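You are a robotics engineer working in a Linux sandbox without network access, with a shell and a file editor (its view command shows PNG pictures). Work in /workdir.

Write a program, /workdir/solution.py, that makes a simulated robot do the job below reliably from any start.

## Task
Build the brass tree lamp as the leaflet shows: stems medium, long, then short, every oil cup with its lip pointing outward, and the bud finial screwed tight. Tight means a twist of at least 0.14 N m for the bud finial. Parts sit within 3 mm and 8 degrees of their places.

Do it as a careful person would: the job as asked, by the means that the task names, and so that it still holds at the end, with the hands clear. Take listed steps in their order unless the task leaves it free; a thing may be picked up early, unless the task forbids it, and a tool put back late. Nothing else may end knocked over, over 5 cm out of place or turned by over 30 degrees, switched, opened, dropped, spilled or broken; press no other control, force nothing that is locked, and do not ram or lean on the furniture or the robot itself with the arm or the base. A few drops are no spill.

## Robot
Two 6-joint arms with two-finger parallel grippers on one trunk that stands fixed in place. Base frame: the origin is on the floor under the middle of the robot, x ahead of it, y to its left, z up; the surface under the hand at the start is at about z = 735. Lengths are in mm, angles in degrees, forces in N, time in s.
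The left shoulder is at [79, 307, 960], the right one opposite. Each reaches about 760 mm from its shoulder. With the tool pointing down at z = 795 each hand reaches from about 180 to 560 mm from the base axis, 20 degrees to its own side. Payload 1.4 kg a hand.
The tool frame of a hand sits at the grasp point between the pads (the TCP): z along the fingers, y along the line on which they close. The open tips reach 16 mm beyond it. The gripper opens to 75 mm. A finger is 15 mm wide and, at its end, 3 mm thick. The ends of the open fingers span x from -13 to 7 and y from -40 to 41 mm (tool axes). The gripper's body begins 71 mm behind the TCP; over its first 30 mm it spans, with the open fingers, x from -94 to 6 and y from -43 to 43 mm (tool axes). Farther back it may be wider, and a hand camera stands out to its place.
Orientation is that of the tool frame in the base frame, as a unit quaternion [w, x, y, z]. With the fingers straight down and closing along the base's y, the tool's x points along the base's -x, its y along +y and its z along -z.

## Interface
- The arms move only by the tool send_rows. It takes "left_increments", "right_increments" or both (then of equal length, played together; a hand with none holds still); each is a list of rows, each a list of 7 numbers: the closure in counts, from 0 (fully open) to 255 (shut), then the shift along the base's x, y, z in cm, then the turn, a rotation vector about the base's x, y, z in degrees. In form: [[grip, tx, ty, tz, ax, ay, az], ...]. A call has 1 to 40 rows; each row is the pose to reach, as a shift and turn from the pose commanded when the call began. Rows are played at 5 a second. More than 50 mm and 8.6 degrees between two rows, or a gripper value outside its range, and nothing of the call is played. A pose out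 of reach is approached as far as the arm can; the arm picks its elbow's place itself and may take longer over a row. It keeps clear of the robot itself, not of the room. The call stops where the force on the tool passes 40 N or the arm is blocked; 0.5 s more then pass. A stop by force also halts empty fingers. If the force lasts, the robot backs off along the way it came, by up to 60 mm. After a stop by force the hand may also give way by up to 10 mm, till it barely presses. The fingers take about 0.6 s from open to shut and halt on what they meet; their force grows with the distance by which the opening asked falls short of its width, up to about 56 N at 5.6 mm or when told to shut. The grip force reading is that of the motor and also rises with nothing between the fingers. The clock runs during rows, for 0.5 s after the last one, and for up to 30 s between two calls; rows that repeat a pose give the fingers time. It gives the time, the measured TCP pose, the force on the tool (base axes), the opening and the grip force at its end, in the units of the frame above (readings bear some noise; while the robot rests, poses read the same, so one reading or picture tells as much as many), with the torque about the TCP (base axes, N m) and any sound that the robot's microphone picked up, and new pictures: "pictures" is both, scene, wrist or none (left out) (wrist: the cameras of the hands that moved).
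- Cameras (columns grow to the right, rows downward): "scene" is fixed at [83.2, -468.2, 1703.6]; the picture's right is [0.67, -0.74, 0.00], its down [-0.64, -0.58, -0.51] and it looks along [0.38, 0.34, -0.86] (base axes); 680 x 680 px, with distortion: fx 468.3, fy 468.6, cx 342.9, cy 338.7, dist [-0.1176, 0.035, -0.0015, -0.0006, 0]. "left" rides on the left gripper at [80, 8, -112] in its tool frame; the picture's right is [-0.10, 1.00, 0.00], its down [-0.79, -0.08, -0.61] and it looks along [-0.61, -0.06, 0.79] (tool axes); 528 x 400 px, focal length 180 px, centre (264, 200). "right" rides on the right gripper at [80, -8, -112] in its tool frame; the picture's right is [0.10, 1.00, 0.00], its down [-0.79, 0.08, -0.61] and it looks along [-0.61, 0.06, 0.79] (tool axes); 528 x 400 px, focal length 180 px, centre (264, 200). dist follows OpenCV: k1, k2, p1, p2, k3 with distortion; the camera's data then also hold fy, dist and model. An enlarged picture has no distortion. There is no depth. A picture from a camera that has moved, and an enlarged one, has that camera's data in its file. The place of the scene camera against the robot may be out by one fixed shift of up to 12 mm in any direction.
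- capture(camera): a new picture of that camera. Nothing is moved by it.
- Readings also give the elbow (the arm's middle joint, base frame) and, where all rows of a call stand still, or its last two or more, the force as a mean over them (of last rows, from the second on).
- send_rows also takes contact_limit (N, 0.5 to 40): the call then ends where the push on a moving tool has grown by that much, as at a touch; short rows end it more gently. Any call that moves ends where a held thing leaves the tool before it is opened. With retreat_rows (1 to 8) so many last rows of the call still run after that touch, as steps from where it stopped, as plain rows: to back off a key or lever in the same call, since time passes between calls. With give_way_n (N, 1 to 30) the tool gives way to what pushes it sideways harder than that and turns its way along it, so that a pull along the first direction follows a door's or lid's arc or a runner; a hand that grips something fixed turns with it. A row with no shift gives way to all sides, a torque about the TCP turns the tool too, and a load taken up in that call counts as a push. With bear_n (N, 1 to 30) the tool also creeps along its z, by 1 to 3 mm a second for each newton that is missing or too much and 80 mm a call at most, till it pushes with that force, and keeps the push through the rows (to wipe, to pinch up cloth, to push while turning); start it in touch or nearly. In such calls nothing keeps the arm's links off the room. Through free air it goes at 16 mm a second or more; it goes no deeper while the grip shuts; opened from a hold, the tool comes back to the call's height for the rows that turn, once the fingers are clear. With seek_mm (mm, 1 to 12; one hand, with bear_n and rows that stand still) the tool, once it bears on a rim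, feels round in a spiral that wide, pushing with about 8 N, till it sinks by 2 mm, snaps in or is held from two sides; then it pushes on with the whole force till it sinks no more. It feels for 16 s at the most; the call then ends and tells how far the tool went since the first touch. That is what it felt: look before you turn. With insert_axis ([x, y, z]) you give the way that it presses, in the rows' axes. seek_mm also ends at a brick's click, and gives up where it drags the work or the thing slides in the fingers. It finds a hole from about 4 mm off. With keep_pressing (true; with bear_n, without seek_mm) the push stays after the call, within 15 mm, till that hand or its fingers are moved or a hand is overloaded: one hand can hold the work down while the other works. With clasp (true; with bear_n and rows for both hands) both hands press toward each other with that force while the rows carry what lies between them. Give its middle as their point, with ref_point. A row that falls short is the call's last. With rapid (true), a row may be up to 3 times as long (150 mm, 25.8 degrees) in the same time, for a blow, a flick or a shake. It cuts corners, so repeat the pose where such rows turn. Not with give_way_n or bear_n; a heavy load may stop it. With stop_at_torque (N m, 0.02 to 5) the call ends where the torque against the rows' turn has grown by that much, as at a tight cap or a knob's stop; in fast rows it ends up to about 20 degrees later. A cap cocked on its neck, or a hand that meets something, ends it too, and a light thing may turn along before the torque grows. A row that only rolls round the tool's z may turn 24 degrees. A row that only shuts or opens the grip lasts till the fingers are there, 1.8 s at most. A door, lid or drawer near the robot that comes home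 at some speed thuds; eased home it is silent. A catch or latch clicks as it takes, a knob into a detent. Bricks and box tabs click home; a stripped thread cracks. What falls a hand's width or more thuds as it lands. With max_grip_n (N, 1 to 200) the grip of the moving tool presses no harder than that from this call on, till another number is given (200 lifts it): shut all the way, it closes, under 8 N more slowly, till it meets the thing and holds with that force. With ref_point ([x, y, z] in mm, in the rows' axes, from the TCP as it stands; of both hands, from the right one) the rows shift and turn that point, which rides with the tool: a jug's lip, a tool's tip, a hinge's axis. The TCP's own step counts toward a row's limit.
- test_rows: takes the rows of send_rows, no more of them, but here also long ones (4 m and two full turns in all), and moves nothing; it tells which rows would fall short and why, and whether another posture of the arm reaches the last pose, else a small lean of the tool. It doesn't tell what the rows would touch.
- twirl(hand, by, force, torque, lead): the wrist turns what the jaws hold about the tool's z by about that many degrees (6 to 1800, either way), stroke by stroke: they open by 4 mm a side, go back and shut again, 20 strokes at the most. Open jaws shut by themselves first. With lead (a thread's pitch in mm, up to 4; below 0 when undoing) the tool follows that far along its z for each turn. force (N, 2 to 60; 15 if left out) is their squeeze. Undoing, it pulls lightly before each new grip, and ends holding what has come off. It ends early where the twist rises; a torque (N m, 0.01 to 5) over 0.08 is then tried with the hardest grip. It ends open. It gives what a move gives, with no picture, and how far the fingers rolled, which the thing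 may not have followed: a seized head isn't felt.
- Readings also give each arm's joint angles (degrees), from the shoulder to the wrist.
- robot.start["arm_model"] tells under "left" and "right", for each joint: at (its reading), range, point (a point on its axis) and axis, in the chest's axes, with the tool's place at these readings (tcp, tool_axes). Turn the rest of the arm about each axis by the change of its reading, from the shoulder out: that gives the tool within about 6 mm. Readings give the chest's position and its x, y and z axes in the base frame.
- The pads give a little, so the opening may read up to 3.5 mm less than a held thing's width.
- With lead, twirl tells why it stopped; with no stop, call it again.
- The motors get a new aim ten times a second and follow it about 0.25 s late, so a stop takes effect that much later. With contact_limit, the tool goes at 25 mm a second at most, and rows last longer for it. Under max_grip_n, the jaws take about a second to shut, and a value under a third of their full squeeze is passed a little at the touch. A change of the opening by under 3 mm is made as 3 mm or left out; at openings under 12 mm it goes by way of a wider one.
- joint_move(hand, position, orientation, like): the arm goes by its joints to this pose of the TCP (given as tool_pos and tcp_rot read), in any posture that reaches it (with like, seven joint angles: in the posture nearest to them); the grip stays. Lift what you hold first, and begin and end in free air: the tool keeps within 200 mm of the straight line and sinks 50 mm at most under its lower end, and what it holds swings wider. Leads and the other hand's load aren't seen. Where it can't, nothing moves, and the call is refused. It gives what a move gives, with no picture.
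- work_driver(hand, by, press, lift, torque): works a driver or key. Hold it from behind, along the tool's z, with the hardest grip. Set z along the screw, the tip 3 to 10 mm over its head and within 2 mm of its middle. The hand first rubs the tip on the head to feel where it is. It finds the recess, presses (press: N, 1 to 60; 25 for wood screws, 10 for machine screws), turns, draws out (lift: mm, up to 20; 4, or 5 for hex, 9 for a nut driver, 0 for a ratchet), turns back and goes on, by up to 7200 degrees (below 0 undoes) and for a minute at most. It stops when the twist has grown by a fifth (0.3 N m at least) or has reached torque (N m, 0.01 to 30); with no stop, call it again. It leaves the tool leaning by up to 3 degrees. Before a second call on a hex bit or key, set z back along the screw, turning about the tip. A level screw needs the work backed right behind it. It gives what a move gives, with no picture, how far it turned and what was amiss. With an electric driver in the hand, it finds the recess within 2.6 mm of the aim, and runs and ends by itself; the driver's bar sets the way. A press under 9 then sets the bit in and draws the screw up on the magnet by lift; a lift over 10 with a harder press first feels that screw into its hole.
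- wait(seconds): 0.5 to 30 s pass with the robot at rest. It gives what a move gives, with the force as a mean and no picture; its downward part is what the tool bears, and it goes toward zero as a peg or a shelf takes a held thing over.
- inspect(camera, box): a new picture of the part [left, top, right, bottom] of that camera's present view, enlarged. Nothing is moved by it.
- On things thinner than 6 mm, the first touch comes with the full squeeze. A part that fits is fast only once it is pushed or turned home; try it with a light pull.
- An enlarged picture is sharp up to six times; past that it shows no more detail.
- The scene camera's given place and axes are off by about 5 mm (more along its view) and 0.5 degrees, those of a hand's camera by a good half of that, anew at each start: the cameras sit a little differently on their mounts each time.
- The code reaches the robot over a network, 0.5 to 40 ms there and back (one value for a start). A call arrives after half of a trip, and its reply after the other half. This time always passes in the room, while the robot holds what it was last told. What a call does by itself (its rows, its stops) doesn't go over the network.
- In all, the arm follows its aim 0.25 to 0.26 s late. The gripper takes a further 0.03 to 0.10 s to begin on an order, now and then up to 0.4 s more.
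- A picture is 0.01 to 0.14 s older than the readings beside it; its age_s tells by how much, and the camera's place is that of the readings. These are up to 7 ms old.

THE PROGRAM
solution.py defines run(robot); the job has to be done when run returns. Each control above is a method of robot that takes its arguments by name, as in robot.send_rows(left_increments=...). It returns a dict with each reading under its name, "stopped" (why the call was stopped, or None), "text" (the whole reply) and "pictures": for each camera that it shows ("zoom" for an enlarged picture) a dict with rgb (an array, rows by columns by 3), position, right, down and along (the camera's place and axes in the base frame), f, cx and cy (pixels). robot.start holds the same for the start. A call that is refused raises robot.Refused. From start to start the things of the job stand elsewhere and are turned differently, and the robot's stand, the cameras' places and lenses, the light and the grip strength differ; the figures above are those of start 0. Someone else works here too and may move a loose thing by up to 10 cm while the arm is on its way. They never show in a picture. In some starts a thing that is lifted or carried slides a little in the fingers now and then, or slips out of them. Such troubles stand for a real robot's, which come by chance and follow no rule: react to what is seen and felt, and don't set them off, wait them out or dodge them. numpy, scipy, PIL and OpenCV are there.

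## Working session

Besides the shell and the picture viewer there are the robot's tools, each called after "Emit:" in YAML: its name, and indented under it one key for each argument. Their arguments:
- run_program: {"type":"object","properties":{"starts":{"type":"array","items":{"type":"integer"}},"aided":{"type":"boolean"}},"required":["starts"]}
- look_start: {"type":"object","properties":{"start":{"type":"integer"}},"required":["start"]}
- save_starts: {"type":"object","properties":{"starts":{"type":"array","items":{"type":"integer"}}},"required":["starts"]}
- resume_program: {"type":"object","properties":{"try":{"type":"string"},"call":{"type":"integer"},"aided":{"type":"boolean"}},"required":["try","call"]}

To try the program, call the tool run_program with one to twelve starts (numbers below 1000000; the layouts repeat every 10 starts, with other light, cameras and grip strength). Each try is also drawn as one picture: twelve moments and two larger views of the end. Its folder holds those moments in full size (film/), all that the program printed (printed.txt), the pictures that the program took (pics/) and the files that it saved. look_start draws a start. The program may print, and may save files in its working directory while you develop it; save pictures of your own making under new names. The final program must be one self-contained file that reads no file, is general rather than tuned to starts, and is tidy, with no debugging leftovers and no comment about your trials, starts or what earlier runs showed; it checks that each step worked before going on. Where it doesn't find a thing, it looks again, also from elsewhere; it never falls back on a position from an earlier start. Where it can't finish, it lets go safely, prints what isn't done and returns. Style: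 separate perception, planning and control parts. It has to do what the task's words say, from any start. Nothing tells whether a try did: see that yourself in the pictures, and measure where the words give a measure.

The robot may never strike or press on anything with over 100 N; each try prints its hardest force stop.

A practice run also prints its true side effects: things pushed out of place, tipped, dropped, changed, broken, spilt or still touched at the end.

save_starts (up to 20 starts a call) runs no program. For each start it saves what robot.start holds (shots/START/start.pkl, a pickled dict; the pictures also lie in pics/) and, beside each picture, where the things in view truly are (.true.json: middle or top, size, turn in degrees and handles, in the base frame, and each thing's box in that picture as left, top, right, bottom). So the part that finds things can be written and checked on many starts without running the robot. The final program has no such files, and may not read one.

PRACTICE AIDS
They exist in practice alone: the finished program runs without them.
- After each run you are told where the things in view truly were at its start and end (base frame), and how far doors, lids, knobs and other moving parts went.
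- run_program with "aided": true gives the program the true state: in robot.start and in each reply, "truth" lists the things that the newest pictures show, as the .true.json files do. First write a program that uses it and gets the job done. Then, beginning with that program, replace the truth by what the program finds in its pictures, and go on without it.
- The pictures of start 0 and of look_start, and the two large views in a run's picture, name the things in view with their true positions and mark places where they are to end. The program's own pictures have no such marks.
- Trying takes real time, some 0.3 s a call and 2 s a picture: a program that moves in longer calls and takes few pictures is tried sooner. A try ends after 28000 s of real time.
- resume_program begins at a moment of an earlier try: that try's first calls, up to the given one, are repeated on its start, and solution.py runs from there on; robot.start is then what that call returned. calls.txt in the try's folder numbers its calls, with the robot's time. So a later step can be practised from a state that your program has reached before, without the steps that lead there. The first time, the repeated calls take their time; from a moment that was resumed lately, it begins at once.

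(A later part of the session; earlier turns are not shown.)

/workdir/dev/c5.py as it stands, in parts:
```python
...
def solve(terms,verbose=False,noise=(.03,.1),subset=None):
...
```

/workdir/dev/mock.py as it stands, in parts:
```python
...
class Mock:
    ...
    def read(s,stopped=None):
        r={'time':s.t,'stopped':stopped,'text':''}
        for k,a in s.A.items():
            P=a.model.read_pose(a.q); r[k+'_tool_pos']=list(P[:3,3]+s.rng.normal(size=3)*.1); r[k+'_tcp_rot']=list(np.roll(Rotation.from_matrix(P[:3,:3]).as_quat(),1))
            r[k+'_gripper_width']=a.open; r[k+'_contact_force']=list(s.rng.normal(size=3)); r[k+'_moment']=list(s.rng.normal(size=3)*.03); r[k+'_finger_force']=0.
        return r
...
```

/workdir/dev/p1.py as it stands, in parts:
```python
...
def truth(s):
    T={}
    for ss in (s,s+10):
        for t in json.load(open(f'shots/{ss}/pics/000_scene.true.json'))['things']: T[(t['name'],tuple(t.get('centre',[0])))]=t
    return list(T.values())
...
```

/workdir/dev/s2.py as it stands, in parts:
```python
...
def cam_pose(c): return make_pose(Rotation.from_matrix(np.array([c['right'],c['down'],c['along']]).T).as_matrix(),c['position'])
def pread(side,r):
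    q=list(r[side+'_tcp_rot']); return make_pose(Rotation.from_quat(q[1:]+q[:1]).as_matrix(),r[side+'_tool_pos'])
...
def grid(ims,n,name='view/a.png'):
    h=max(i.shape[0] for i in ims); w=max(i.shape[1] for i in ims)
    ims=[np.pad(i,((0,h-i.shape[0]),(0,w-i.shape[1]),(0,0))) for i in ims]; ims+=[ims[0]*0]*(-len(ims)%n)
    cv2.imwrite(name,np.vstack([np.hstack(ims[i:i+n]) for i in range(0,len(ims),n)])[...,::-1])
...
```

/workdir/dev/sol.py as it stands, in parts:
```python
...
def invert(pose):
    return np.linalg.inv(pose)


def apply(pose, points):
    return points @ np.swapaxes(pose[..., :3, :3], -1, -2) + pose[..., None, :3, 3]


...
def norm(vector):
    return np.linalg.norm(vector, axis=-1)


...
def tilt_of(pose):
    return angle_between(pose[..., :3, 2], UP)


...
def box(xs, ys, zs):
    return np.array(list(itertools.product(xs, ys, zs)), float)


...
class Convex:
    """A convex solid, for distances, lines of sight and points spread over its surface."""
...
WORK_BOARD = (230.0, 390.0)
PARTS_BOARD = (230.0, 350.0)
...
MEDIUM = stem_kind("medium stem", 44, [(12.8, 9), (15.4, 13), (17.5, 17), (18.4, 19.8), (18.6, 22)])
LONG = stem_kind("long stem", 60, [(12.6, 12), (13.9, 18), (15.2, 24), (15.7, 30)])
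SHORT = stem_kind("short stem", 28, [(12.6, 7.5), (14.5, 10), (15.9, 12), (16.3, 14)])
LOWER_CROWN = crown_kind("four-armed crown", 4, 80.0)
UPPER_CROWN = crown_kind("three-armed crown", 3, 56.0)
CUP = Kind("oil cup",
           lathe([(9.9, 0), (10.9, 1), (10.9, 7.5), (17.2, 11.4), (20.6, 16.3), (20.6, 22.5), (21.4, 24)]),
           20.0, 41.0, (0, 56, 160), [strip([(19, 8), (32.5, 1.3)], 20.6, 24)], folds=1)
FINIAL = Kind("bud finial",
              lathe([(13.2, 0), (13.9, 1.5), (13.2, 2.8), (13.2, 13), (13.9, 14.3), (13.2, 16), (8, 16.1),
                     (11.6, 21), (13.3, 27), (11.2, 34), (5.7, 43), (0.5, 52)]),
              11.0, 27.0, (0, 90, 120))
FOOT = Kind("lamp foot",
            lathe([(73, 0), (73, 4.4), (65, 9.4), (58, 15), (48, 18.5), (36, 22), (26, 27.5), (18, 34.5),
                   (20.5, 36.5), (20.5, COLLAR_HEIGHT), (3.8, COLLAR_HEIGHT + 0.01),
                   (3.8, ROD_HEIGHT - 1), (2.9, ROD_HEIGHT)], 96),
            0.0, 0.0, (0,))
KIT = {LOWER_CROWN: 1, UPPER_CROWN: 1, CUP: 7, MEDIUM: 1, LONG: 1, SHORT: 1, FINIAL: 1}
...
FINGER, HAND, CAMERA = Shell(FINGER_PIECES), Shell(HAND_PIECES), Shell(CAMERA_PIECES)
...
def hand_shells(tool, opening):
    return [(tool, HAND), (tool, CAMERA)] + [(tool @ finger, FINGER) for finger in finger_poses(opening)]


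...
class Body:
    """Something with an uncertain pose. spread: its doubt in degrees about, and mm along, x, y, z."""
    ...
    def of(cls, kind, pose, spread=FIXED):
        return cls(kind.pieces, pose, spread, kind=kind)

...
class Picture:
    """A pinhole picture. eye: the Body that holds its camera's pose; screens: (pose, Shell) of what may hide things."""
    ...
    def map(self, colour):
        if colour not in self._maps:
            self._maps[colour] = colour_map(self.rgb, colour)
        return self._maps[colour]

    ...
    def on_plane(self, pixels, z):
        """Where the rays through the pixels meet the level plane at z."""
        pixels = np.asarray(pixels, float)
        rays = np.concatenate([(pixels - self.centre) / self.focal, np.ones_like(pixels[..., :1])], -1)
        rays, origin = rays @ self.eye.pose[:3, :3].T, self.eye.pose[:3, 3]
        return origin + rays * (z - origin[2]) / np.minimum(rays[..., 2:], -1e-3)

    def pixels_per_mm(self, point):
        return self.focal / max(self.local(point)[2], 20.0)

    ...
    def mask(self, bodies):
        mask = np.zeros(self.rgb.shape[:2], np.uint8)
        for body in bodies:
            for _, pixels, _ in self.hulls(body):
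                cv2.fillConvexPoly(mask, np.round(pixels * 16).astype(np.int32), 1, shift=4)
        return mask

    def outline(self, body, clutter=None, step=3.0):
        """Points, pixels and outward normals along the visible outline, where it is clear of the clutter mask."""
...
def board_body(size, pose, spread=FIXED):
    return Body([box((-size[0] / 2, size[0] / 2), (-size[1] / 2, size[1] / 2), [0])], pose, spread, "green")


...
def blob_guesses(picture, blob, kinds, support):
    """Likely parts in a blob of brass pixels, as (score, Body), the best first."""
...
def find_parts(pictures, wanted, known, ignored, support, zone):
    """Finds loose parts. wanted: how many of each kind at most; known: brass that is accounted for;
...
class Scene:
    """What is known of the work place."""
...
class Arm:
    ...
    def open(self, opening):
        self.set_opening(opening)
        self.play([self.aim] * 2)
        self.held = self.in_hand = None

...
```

```bash
cd /workdir; python3 dev/c5.py "boards base" "boards base grav" "boards base sign" "boards base dir" "boards base lens" "boards base lens lensi" "boards base lin" "boards base lini" "boards base sini" "boards base sin2i" "boards base geo" "boards base geoi" "boards base gravi" "boards base signi" "boards base grav sign dir lens lensi geo lin !" "boards base grav sign dir lens lensi geo lin lini geoi sini sin2i gravi signi"
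```

```text
import 0.9579968452453613 [('four-armed crown', 859, 10), ('three-armed crown', 587, 8), ('oil cup', 276, 4), ('medium stem', 342, 5), ('long stem', 374, 5), ('short stem', 254, 5), ('bud finial', 241, 5), ('lamp foot', 2633, 6)]
boards base                                        chi 11798 ev 14979 rms 0.21 1.71
boards base grav                                   chi 11126 ev 14354 rms 0.20 1.65
boards base sign                                   chi 11321 ev 14532 rms 0.20 1.68
boards base dir                                    chi 11668 ev 14911 rms 0.21 1.71
boards base lens                                   chi 11690 ev 14897 rms 0.21 1.68
boards base lens lensi                             chi 11519 ev 14877 rms 0.21 1.67
boards base lin                                    chi 11088 ev 14317 rms 0.20 1.67
boards base lini                                   chi 10798 ev 14319 rms 0.19 1.62
boards base sini                                   chi 10537 ev 14203 rms 0.19 1.62
boards base sin2i                                  chi 10593 ev 14236 rms 0.20 1.62
boards base geo                                    chi 11435 ev 14726 rms 0.21 1.69
boards base geoi                                   chi 10728 ev 14442 rms 0.20 1.66
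boards base gravi                                  chi 11242 ev 14533 rms 0.20 1.65
boards base signi                                  chi 11226 ev 14515 rms 0.20 1.68
boards base grav sign dir lens lensi geo lin       chi 10405 ev 14033 rms 0.19 1.60
   grav [ 0.   -0.1   0.04  0.02 -0.55  1.69] [3.   0.04 0.04 0.09 0.21 2.38]
   sign [ 0.    0.39  0.2   0.08  0.12 -0.09] [1.   0.74 0.73 0.01 0.01 0.15]
   dir [-0.02 -0.   -0.01 -0.   -0.04 -0.01] [0.01 0.01 0.01 0.01 0.01 0.01]
   lin [-0.03  0.55 -0.57 -0.73 -0.4  -0.08] [0.02 0.27 0.14 0.13 0.12 0.02]
   ('geo', 0) [-0.08  0.11  0.15 -0.77  0.38 -1.72] [0.03 0.47 0.39 0.71 2.6  2.05]
   ('geo', 1) [ 0.    0.1  -0.08  0.38  0.38 -1.36] [0.02 0.47 0.02 2.5  2.6  0.89]
   ('geo', 2) [ 0.05  0.05  0.08  0.1   0.38 -1.39] [0.02 0.47 0.02 2.08 2.6  0.89]
   ('geo', 3) [ 0.38  0.04 -0.16  0.76  0.38  0.62] [0.41 0.43 0.03 2.13 2.6  0.5 ]
   ('geo', 4) [ 0.39  0.04 -0.02  0.76 -0.42  0.65] [0.41 0.04 0.41 2.13 0.19 2.16]
   ('geo', 5) [ 0.08  0.15 -0.02 -2.63 -0.27  0.65] [0.08 0.09 0.41 0.74 0.69 2.16]
   size [-1.5  -2.26 -1.74 -2.38] [0.29 0.5  0.29 0.45]
   lens [-0.25 -0.1  -0.76 -0.  ] [0.26 0.26 0.28 0.01]
   bias [ 0.06 -0.82] [0.02 0.11]
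   b0 [-0.   -1.21  1.4  -0.   -1.26 -1.5 ] [0.   2.55 2.54 0.   2.53 2.53]
boards base grav sign dir lens lensi geo lin lini geoi sini sin2i gravi signi chi 9154 ev 13884 rms 0.18 1.53
```

```bash
cd /workdir; cat > dev/c6.py <<'E'
from c5 import *
blocks,x,idx,res=solve(sys.argv[1].split(),0)
for k,i in idx.items():
    if not isinstance(k,str) and k[-1] in('base',): print(k,x[i],x[idx[k[:2]+('off',)]])
for (ii,_,_,A,y,Je,o,Jq),r in zip(blocks,res):
    if o['tag'] in (100,107) and o['side']=='right': print(o['tag'],o['q'].round(0),r,'chi %.0f'%(r@Je.T@Je@r),[rr['i'] for rr in o['rows']],np.sqrt(np.diag(np.linalg.inv(Je.T@Je))).max().round(1))
E
python3 dev/c6.py "boards base grav sign"
```

```text
import 0.9987921714782715 [('four-armed crown', 859, 10), ('three-armed crown', 587, 8), ('oil cup', 276, 4), ('medium stem', 342, 5), ('long stem', 374, 5), ('short stem', 254, 5), ('bud finial', 241, 5), ('lamp foot', 2633, 6)]
boards base grav sign                              chi 10985 ev 14238 rms 0.20 1.65
(10, 'right', 'base') [ 0.11 -1.26  0.06 -5.52  1.4   1.13] [ 0.65  0.14  0.55 -1.67  1.58 -1.14]
(10, 'left', 'base') [ 0.37 -0.7   0.05 10.08 -0.86 -4.98] [ 0.57 -0.16  0.05  3.24  1.85 -1.47]
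(3, 'right', 'base') [ 0.13 -0.87  0.07 11.8   1.09 -4.77] [ 0.79  0.31 -0.58  4.34  1.99  1.14]
(3, 'left', 'base') [ 0.28 -0.9   0.07 -0.93 -3.83 -3.88] [ 0.78  0.41 -0.57  2.5   0.66 -1.02]
(6, 'right', 'base') [-0.11 -0.77 -0.05 -3.7   0.    1.5 ] [-0.56 -0.03 -0.18 -1.99 -1.31 -0.06]
(6, 'left', 'base') [ 0.33 -0.54  0.   -8.32  0.95 -1.32] [ 0.03 -0.42 -0.28 -3.57  1.59  2.22]
(7, 'right', 'base') [ 0.06 -0.66 -0.02 -4.89  6.06  1.84] [-0.25 -0.42  0.5  -1.31  1.84 -0.65]
(7, 'left', 'base') [ 0.19 -0.69 -0.02  2.68  0.6  -2.68] [-0.2   0.03 -0.36 -0.75  1.43  1.69]
(100, 'right', 'base') [ 0.07 -1.33  0.05 -6.5   0.53 -0.39] [ 0.54  0.23 -0.02 -1.26  1.51 -1.39]
(100, 'left', 'base') [ 0.36 -0.57  0.06 11.51  0.53  1.16] [ 0.7  -0.29  1.02  2.31  1.96 -1.5 ]
(104, 'right', 'base') [-0.19 -0.86  0.    7.06 -0.06 -1.51] [ 0.02  0.16 -0.19  1.65  0.01  0.88]
(104, 'left', 'base') [ 0.02 -1.21  0.05 -7.77 -0.94  2.5 ] [ 0.53  0.16  0.59 -2.51  0.9  -1.13]
(107, 'right', 'base') [ 0.02 -0.83  0.03 -1.72  2.54  2.1 ] [ 0.32 -0.13  0.57 -1.56  1.76 -0.81]
(107, 'left', 'base') [ 0.21 -0.78  0.05 -2.09 -2.43  0.31] [ 0.6  -0.09  0.01 -0.99  1.5   1.75]
100 [ 1. 14. 72. 79.  0.  1.] [-0.07 -0.14  0.06 -0.8   0.75 -0.27] chi 26 [0, 1] 0.7
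100 [-4. 17. 67. 80. -1. -4.] [-0.04 -0.15  0.11 -0.86 -0.29 -0.31] chi 31 [0, 1] 0.7
100 [ -5. -14. 113.  55.   4.  67.] [ 0.13  0.07  0.01 -0.43  0.88  0.67] chi 84 [0] 2.3
100 [ 38.  -5. 111.  72.  31.  37.] [-0.22  0.02 -0.1   0.33  0.87 -0.19] chi 96 [0, 1] 0.8
100 [-27. -19. 135.  40. -22. -36.] [-0.2   0.26 -0.23 -0.19  1.87  1.48] chi 90 [0, 1] 0.7
100 [-47.  13.  91.  83. -33. -53.] [-0.16  0.14  0.    0.8   0.29  0.53] chi 68 [0, 1] 1.2
100 [ -9.  -8. 105.  63. -12. -85.] [ 0.29  1.17 -0.11  5.75 -5.76  6.95] chi 101 [0, 1] 2.5
100 [  9. -13.  95.  74.   7. -22.] [ 0.28 -0.05  0.34 -0.16 -3.81  0.37] chi 71 [0, 1] 1.0
100 [ 9. 41. 52. 74. -2. -0.] [-0.05  0.09  0.01  0.61  0.31  0.03] chi 7 [0, 1] 0.8
100 [-19.  43.  48.  75.  -2.  -3.] [-0.    0.09  0.    1.34  0.37  0.33] chi 43 [0] 1.7
100 [-16.  25.  81.  72.  -2. -16.] [ 0.19  0.06 -0.41 -0.82 -0.55 -0.18] chi 244 [0, 1] 0.5
100 [-7. 46. 45. 74.  0. 51.] [ 0.18 -0.05  0.11  0.57 -2.22 -0.25] chi 280 [0] 1.7
107 [ 1. 14. 72. 79.  0.  1.] [-0.03 -0.24  0.18 -1.42  1.13 -0.58] chi 184 [0, 1] 0.7
107 [-4. 17. 68. 80. -1. -3.] [-0.06 -0.23  0.08 -1.46  0.92 -0.53] chi 41 [0, 1] 0.7
107 [ -5. -15. 114.  54.   3.  67.] [ 0.14  0.01  0.08 -0.28  0.18  0.03] chi 51 [0] 2.2
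107 [ 38.  -5. 111.  72.  30.  38.] [-0.02 -0.03  0.08 -0.35 -0.32 -0.06] chi 7 [0, 1] 0.8
107 [ -7. -20. 124.  42.  -6.  -5.] [-0.03  0.08 -0.12  0.46 -0.03  0.1 ] chi 56 [0, 1] 0.6
107 [-52.   9.  92.  80. -43. -53.] [-0.09  0.31 -0.15  0.4   1.05  2.49] chi 20 [0, 1] 1.0
107 [ -9.  -8. 105.  63. -12. -85.] [-0.36  0.19 -0.48  0.2   3.92  1.78] chi 28 [0, 1] 2.4
107 [ -8. -20. 124.  42.  -7.  -6.] [ 0.11 -0.   -0.04  0.13 -0.55  0.15] chi 56 [0, 1] 0.6
107 [-19.  42.  50.  74.  -3.  -4.] [-0.18 -0.2   0.06 -1.24  0.91  0.65] chi 24 [0] 1.7
107 [-16.  25.  82.  72.  -3. -16.] [ 0.03  0.14 -0.1  -0.04 -0.19  0.05] chi 62 [0, 1] 0.5
107 [-8. 54. 35. 83. -9. 50.] [-0.15 -0.02  0.02  0.09 -0.13 -0.4 ] chi 85 [0] 2.1
```

```bash
cd /workdir
cat > dev/t1.py <<'E'
from s2 import *
import sol
NAMES={'medium lamp stem':MEDIUM,'long lamp stem':LONG,'short lamp stem':SHORT,'four-armed crown':LOWER_CROWN,'three-armed crown':UPPER_CROWN,'brass oil cup':CUP,'bud finial':FINIAL}
s=int(sys.argv[1]); P,(wb,pb,ft),T=pickle.load(open(f'runs/008_start{s}/s.pkl','rb'))
sc=Scene(); sc.work_board=board_body(WORK_BOARD,wb); sc.parts_board=board_body(PARTS_BOARD,pb); sc.foot=Body.of(FOOT,ft)
st=pickle.load(open(f'shots/{s}/start.pkl','rb')); pics={'left':[],'right':[]}
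for side,rgb,f,c,q,eye in P:
    mount=invert(pread(side,st))@cam_pose(st['pictures'][side])
    pics[side].append(Picture(rgb,f,c,Body([],eye),[i for i in hand_shells(eye@invert(mount),75) if i[1] is not CAMERA]))
from p1 import truth
TT=[t for t in truth(s) if t['name'] in NAMES]
ims=[]; d=ft[:3,3]*[1,1,0]-[478,[t for t in truth(s) if t['name']=='lamp foot'][0]['centre'][1],0]
for side,b in (('left',pb),('right',wb)):
    t0=time.time(); zone=Convex(apply(b,box((-200,240),(-290,200 if side=='left' else 290),(-50,100))))
    F=find_parts(pics[side],dict(KIT),[sc.foot],[],sc.support,zone); print(side,'%.1fs'%(time.time()-t0))
    for f in F:
        t=min(TT,key=lambda t:norm(f.middle-d-t['centre'])); print('  ',f.kind.name,f.middle,'tilt %.0f'%tilt_of(f.pose),'%.2f'%f.match,'|',t['name'],f.middle-d-t['centre'],t['tilt'])
    for p in pics[side]:
        im=p.rgb.copy()
        for f in F:
            pts,uv,n=p.outline(f,p.mask([o for o in F if o is not f]))
            for u,v in uv: cv2.circle(im,(int(round(u)),int(round(v))),1,(255,0,255),-1)
        ims.append(im)
print(len(TT)); grid(ims,3)
E
python3 dev/t1.py 0
```

```text
import 0.8840348720550537 [('four-armed crown', 859, 10), ('three-armed crown', 587, 8), ('oil cup', 276, 4), ('medium stem', 342, 5), ('long stem', 374, 5), ('short stem', 254, 5), ('bud finial', 241, 5), ('lamp foot', 2633, 6)]
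left 23.1s
   oil cup [380.74 302.7  746.59] tilt 51 0.84 | brass oil cup [10.93  1.1  -4.41] 55
   oil cup [513.24 279.98 760.51] tilt 0 0.81 | brass oil cup [17.43  6.38  0.51] 0
   oil cup [413.77 214.35 782.92] tilt 165 0.79 | brass oil cup [13.96  3.75 22.92] 0
   oil cup [592.9  356.56 767.78] tilt 149 0.76 | brass oil cup [22.09 -2.04  7.78] 0
   oil cup [517.92 364.62 766.42] tilt 155 0.75 | brass oil cup [21.11  0.02  6.42] 0
   oil cup [411.27 346.96 777.89] tilt 173 0.74 | brass oil cup [10.46  4.36 17.89] 0
   oil cup [588.5  271.75 767.16] tilt 153 0.73 | brass oil cup [15.69  1.15  7.16] 0
   short stem [540.19 137.19 757.58] tilt 0 0.68 | four-armed crown [10.38 -1.41 -1.42] 0
   bud finial [489.4  191.37 749.38] tilt 137 0.69 | four-armed crown [-40.41  52.77  -9.62] 0
right 9.7s
   medium stem [ 676.85 -383.47  756.19] tilt 0 0.94 | medium lamp stem [-1.96 -6.07 -0.81] 0
   long stem [ 641.87 -523.86  746.88] tilt 92 0.89 | long lamp stem [-4.94 -7.46 -3.12] 90
   short stem [ 554.41 -477.87  759.75] tilt 0 0.88 | short lamp stem [-6.4  -3.47 -1.25] 0
   bud finial [ 682.05 -300.6   746.87] tilt 88 0.86 | bud finial [ 0.24 -5.2  -1.13] 90
13
```

View /workdir/view/a.png

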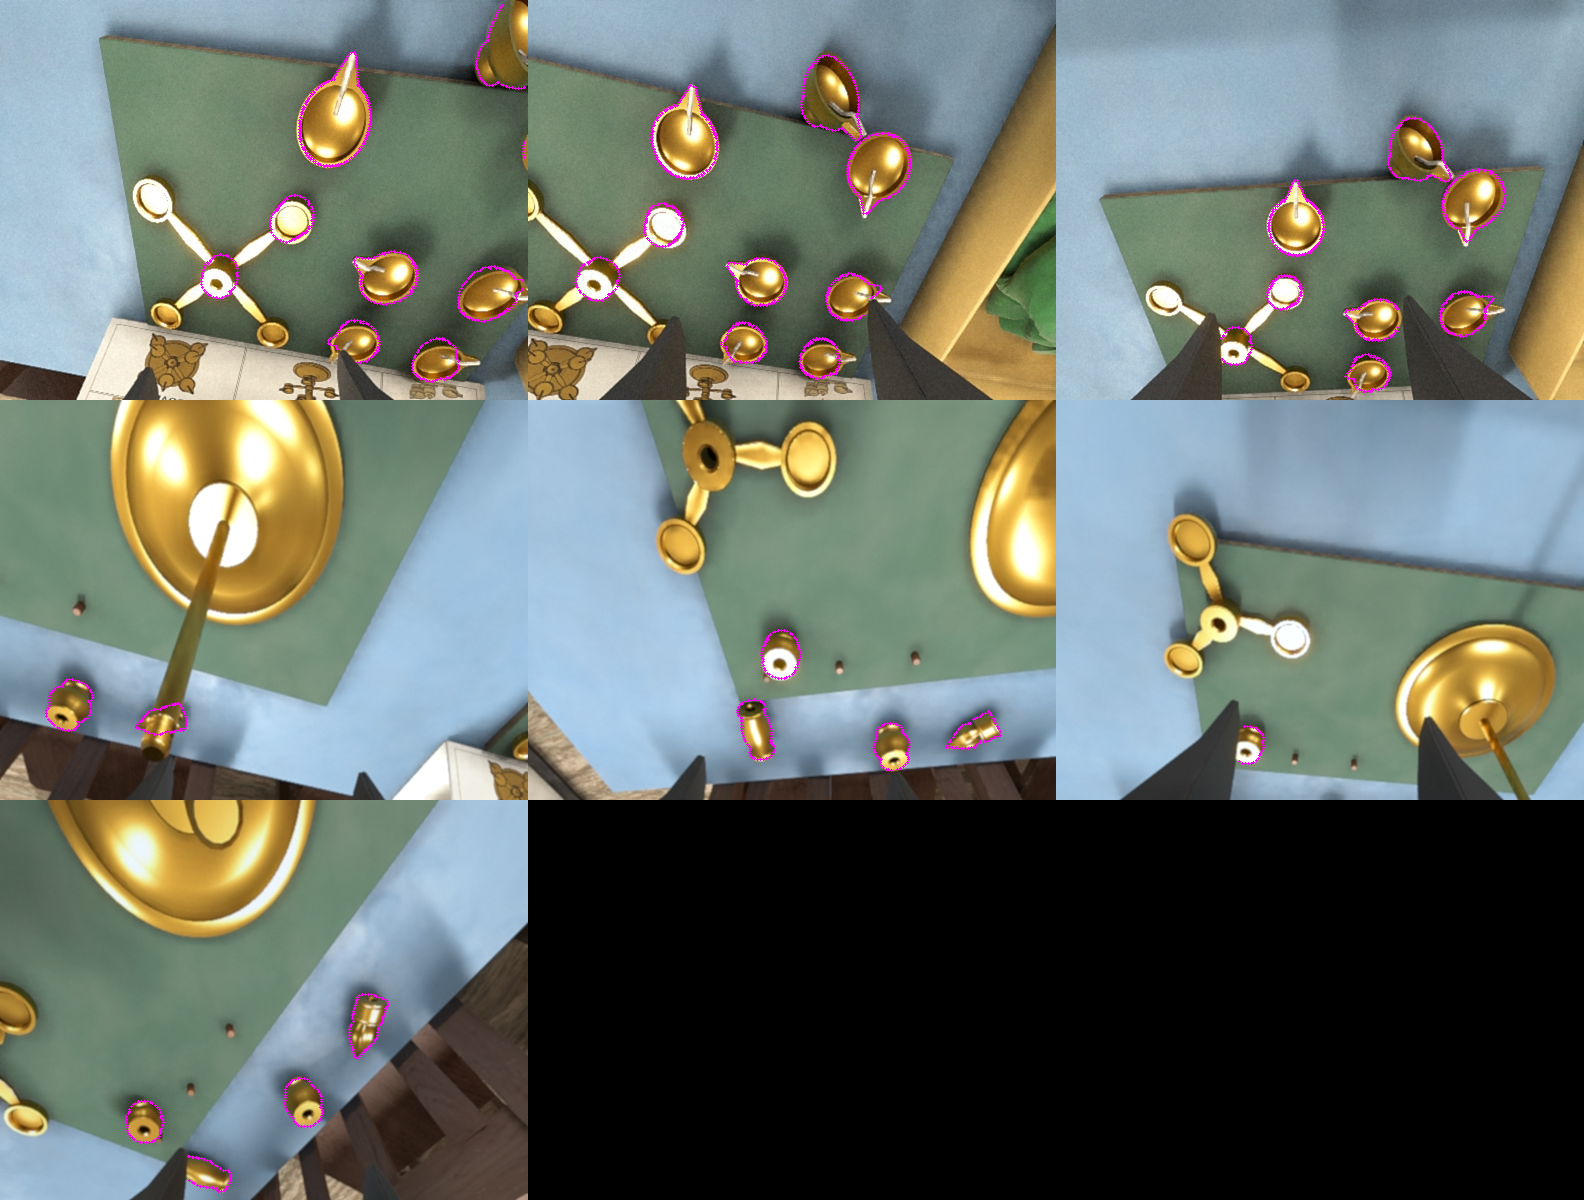

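```bash
cd /workdir; cat > dev/t2.py <<'E'
exec(open('dev/t1.py').read().split("ims=[]")[0])
ims=[]
for p in pics['left'][:2]+pics['right'][1:3]:
    brass=(p.map('brass')>.45).astype(np.uint8); ims+=[p.rgb,np.dstack([(p.map('brass')*255).astype(np.uint8)]*3)]
    brass=cv2.morphologyEx(brass, cv2.MORPH_CLOSE, np.ones((5, 5), np.uint8))
    n,l,stt,c=cv2.connectedComponentsWithStats(cv2.morphologyEx(brass,cv2.MORPH_OPEN,np.ones((3,3),np.uint8)))
    for i in range(1,n):
        spot=p.on_plane(c[i],755); area=stt[i,4]/p.pixels_per_mm(spot)**2
        if 300<area<25000:
            t0=time.time(); g=blob_guesses(p,l==i,list(KIT),sc.support); print(c[i].round(),int(area),'%.2fs'%(time.time()-t0),[(b.kind.name[:5],int(tilt_of(b.pose)),round(s,2)) for s,b in g[:4]])
    print()
grid(ims,4)
E
python3 dev/t2.py 0
```

```text
import 1.0548183917999268 [('four-armed crown', 859, 10), ('three-armed crown', 587, 8), ('oil cup', 276, 4), ('medium stem', 342, 5), ('long stem', 374, 5), ('short stem', 254, 5), ('bud finial', 241, 5), ('lamp foot', 2633, 6)]
[505.  49.] 1042 0.78s [('bud f', 0, 0.7), ('short', 90, 0.68), ('short', 90, 0.67), ('short', 90, 0.67)]
[334. 119.] 2422 1.05s [('oil c', 0, 0.89), ('oil c', 56, 0.89), ('oil c', 56, 0.88), ('oil c', 56, 0.88)]
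[221. 258.] 7030 0.60s [('short', 0, 0.91), ('short', 90, 0.88), ('bud f', 119, 0.87), ('short', 90, 0.86)]
[386. 276.] 1996 1.07s [('oil c', 56, 0.91), ('oil c', 160, 0.88), ('oil c', 160, 0.88), ('oil c', 160, 0.88)]
[491. 293.] 1978 0.97s [('oil c', 160, 0.91), ('oil c', 160, 0.9), ('oil c', 160, 0.9), ('oil c', 160, 0.9)]
[355. 341.] 1632 0.94s [('oil c', 160, 0.85), ('oil c', 160, 0.85), ('oil c', 160, 0.84), ('oil c', 0, 0.84)]
[179. 370.] 12571 1.05s [('oil c', 56, 0.79), ('long ', 0, 0.78), ('long ', 90, 0.78), ('long ', 90, 0.77)]
[439. 361.] 1876 1.00s [('oil c', 160, 0.89), ('oil c', 160, 0.89), ('oil c', 160, 0.88), ('oil c', 160, 0.88)]
[523. 362.] 307 0.75s [('bud f', 119, 0.26), ('oil c', 56, 0.26), ('oil c', 56, 0.26), ('oil c', 56, 0.26)]

[467. 256.] 18844 1.29s [('oil c', 160, 0.82), ('oil c', 56, 0.81), ('oil c', 56, 0.81), ('oil c', 160, 0.81)]
[327. 133.] 3465 1.37s [('oil c', 160, 0.93), ('oil c', 160, 0.92), ('oil c', 160, 0.9), ('oil c', 0, 0.9)]
[158. 137.] 2108 1.05s [('oil c', 0, 0.92), ('oil c', 160, 0.91), ('oil c', 160, 0.9), ('oil c', 56, 0.9)]
[ 77. 266.] 5888 0.53s [('short', 0, 0.85), ('bud f', 0, 0.85), ('bud f', 119, 0.85), ('short', 90, 0.84)]
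[232. 280.] 1886 0.89s [('oil c', 56, 0.88), ('oil c', 160, 0.87), ('oil c', 56, 0.87), ('oil c', 56, 0.86)]
[323. 296.] 1702 1.14s [('oil c', 160, 0.9), ('oil c', 160, 0.89), ('oil c', 160, 0.89), ('oil c', 160, 0.89)]
[215. 343.] 1729 0.91s [('oil c', 160, 0.88), ('oil c', 56, 0.88), ('oil c', 160, 0.88), ('oil c', 160, 0.88)]
[294. 359.] 1725 0.99s [('oil c', 56, 0.89), ('oil c', 160, 0.88), ('oil c', 160, 0.88), ('oil c', 160, 0.88)]
[ 27. 371.] 3662 0.98s [('oil c', 160, 0.79), ('oil c', 56, 0.79), ('long ', 90, 0.79), ('oil c', 160, 0.79)]
[179. 378.] 822 0.82s [('oil c', 56, 0.69), ('oil c', 56, 0.69), ('oil c', 56, 0.69), ('oil c', 56, 0.68)]

[210.  74.] 4031 1.23s [('short', 0, 0.9), ('bud f', 0, 0.86), ('short', 90, 0.85), ('short', 90, 0.84)]
[491. 116.] 6268 0.54s [('oil c', 56, 0.83), ('oil c', 56, 0.82), ('long ', 0, 0.82), ('oil c', 56, 0.82)]
[252. 254.] 1053 0.90s [('short', 0, 0.91), ('bud f', 0, 0.89), ('bud f', 119, 0.88), ('short', 90, 0.86)]
[228. 330.] 1374 0.97s [('bud f', 90, 0.81), ('bud f', 90, 0.81), ('bud f', 119, 0.79), ('long ', 90, 0.77)]
[446. 333.] 920 0.81s [('bud f', 119, 0.73), ('bud f', 90, 0.72), ('bud f', 119, 0.7), ('oil c', 56, 0.7)]
[364. 348.] 1361 0.79s [('mediu', 0, 0.85), ('mediu', 90, 0.84), ('short', 0, 0.83), ('oil c', 56, 0.83)]

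[165. 204.] 4377 0.53s [('short', 90, 0.85), ('short', 0, 0.83), ('short', 90, 0.83), ('bud f', 119, 0.83)]
[422. 290.] 13985 0.56s [('oil c', 160, 0.79), ('oil c', 160, 0.79), ('oil c', 56, 0.79), ('bud f', 90, 0.79)]
[194. 343.] 900 0.76s [('bud f', 119, 0.8), ('bud f', 119, 0.8), ('short', 0, 0.79), ('bud f', 0, 0.77)]
```

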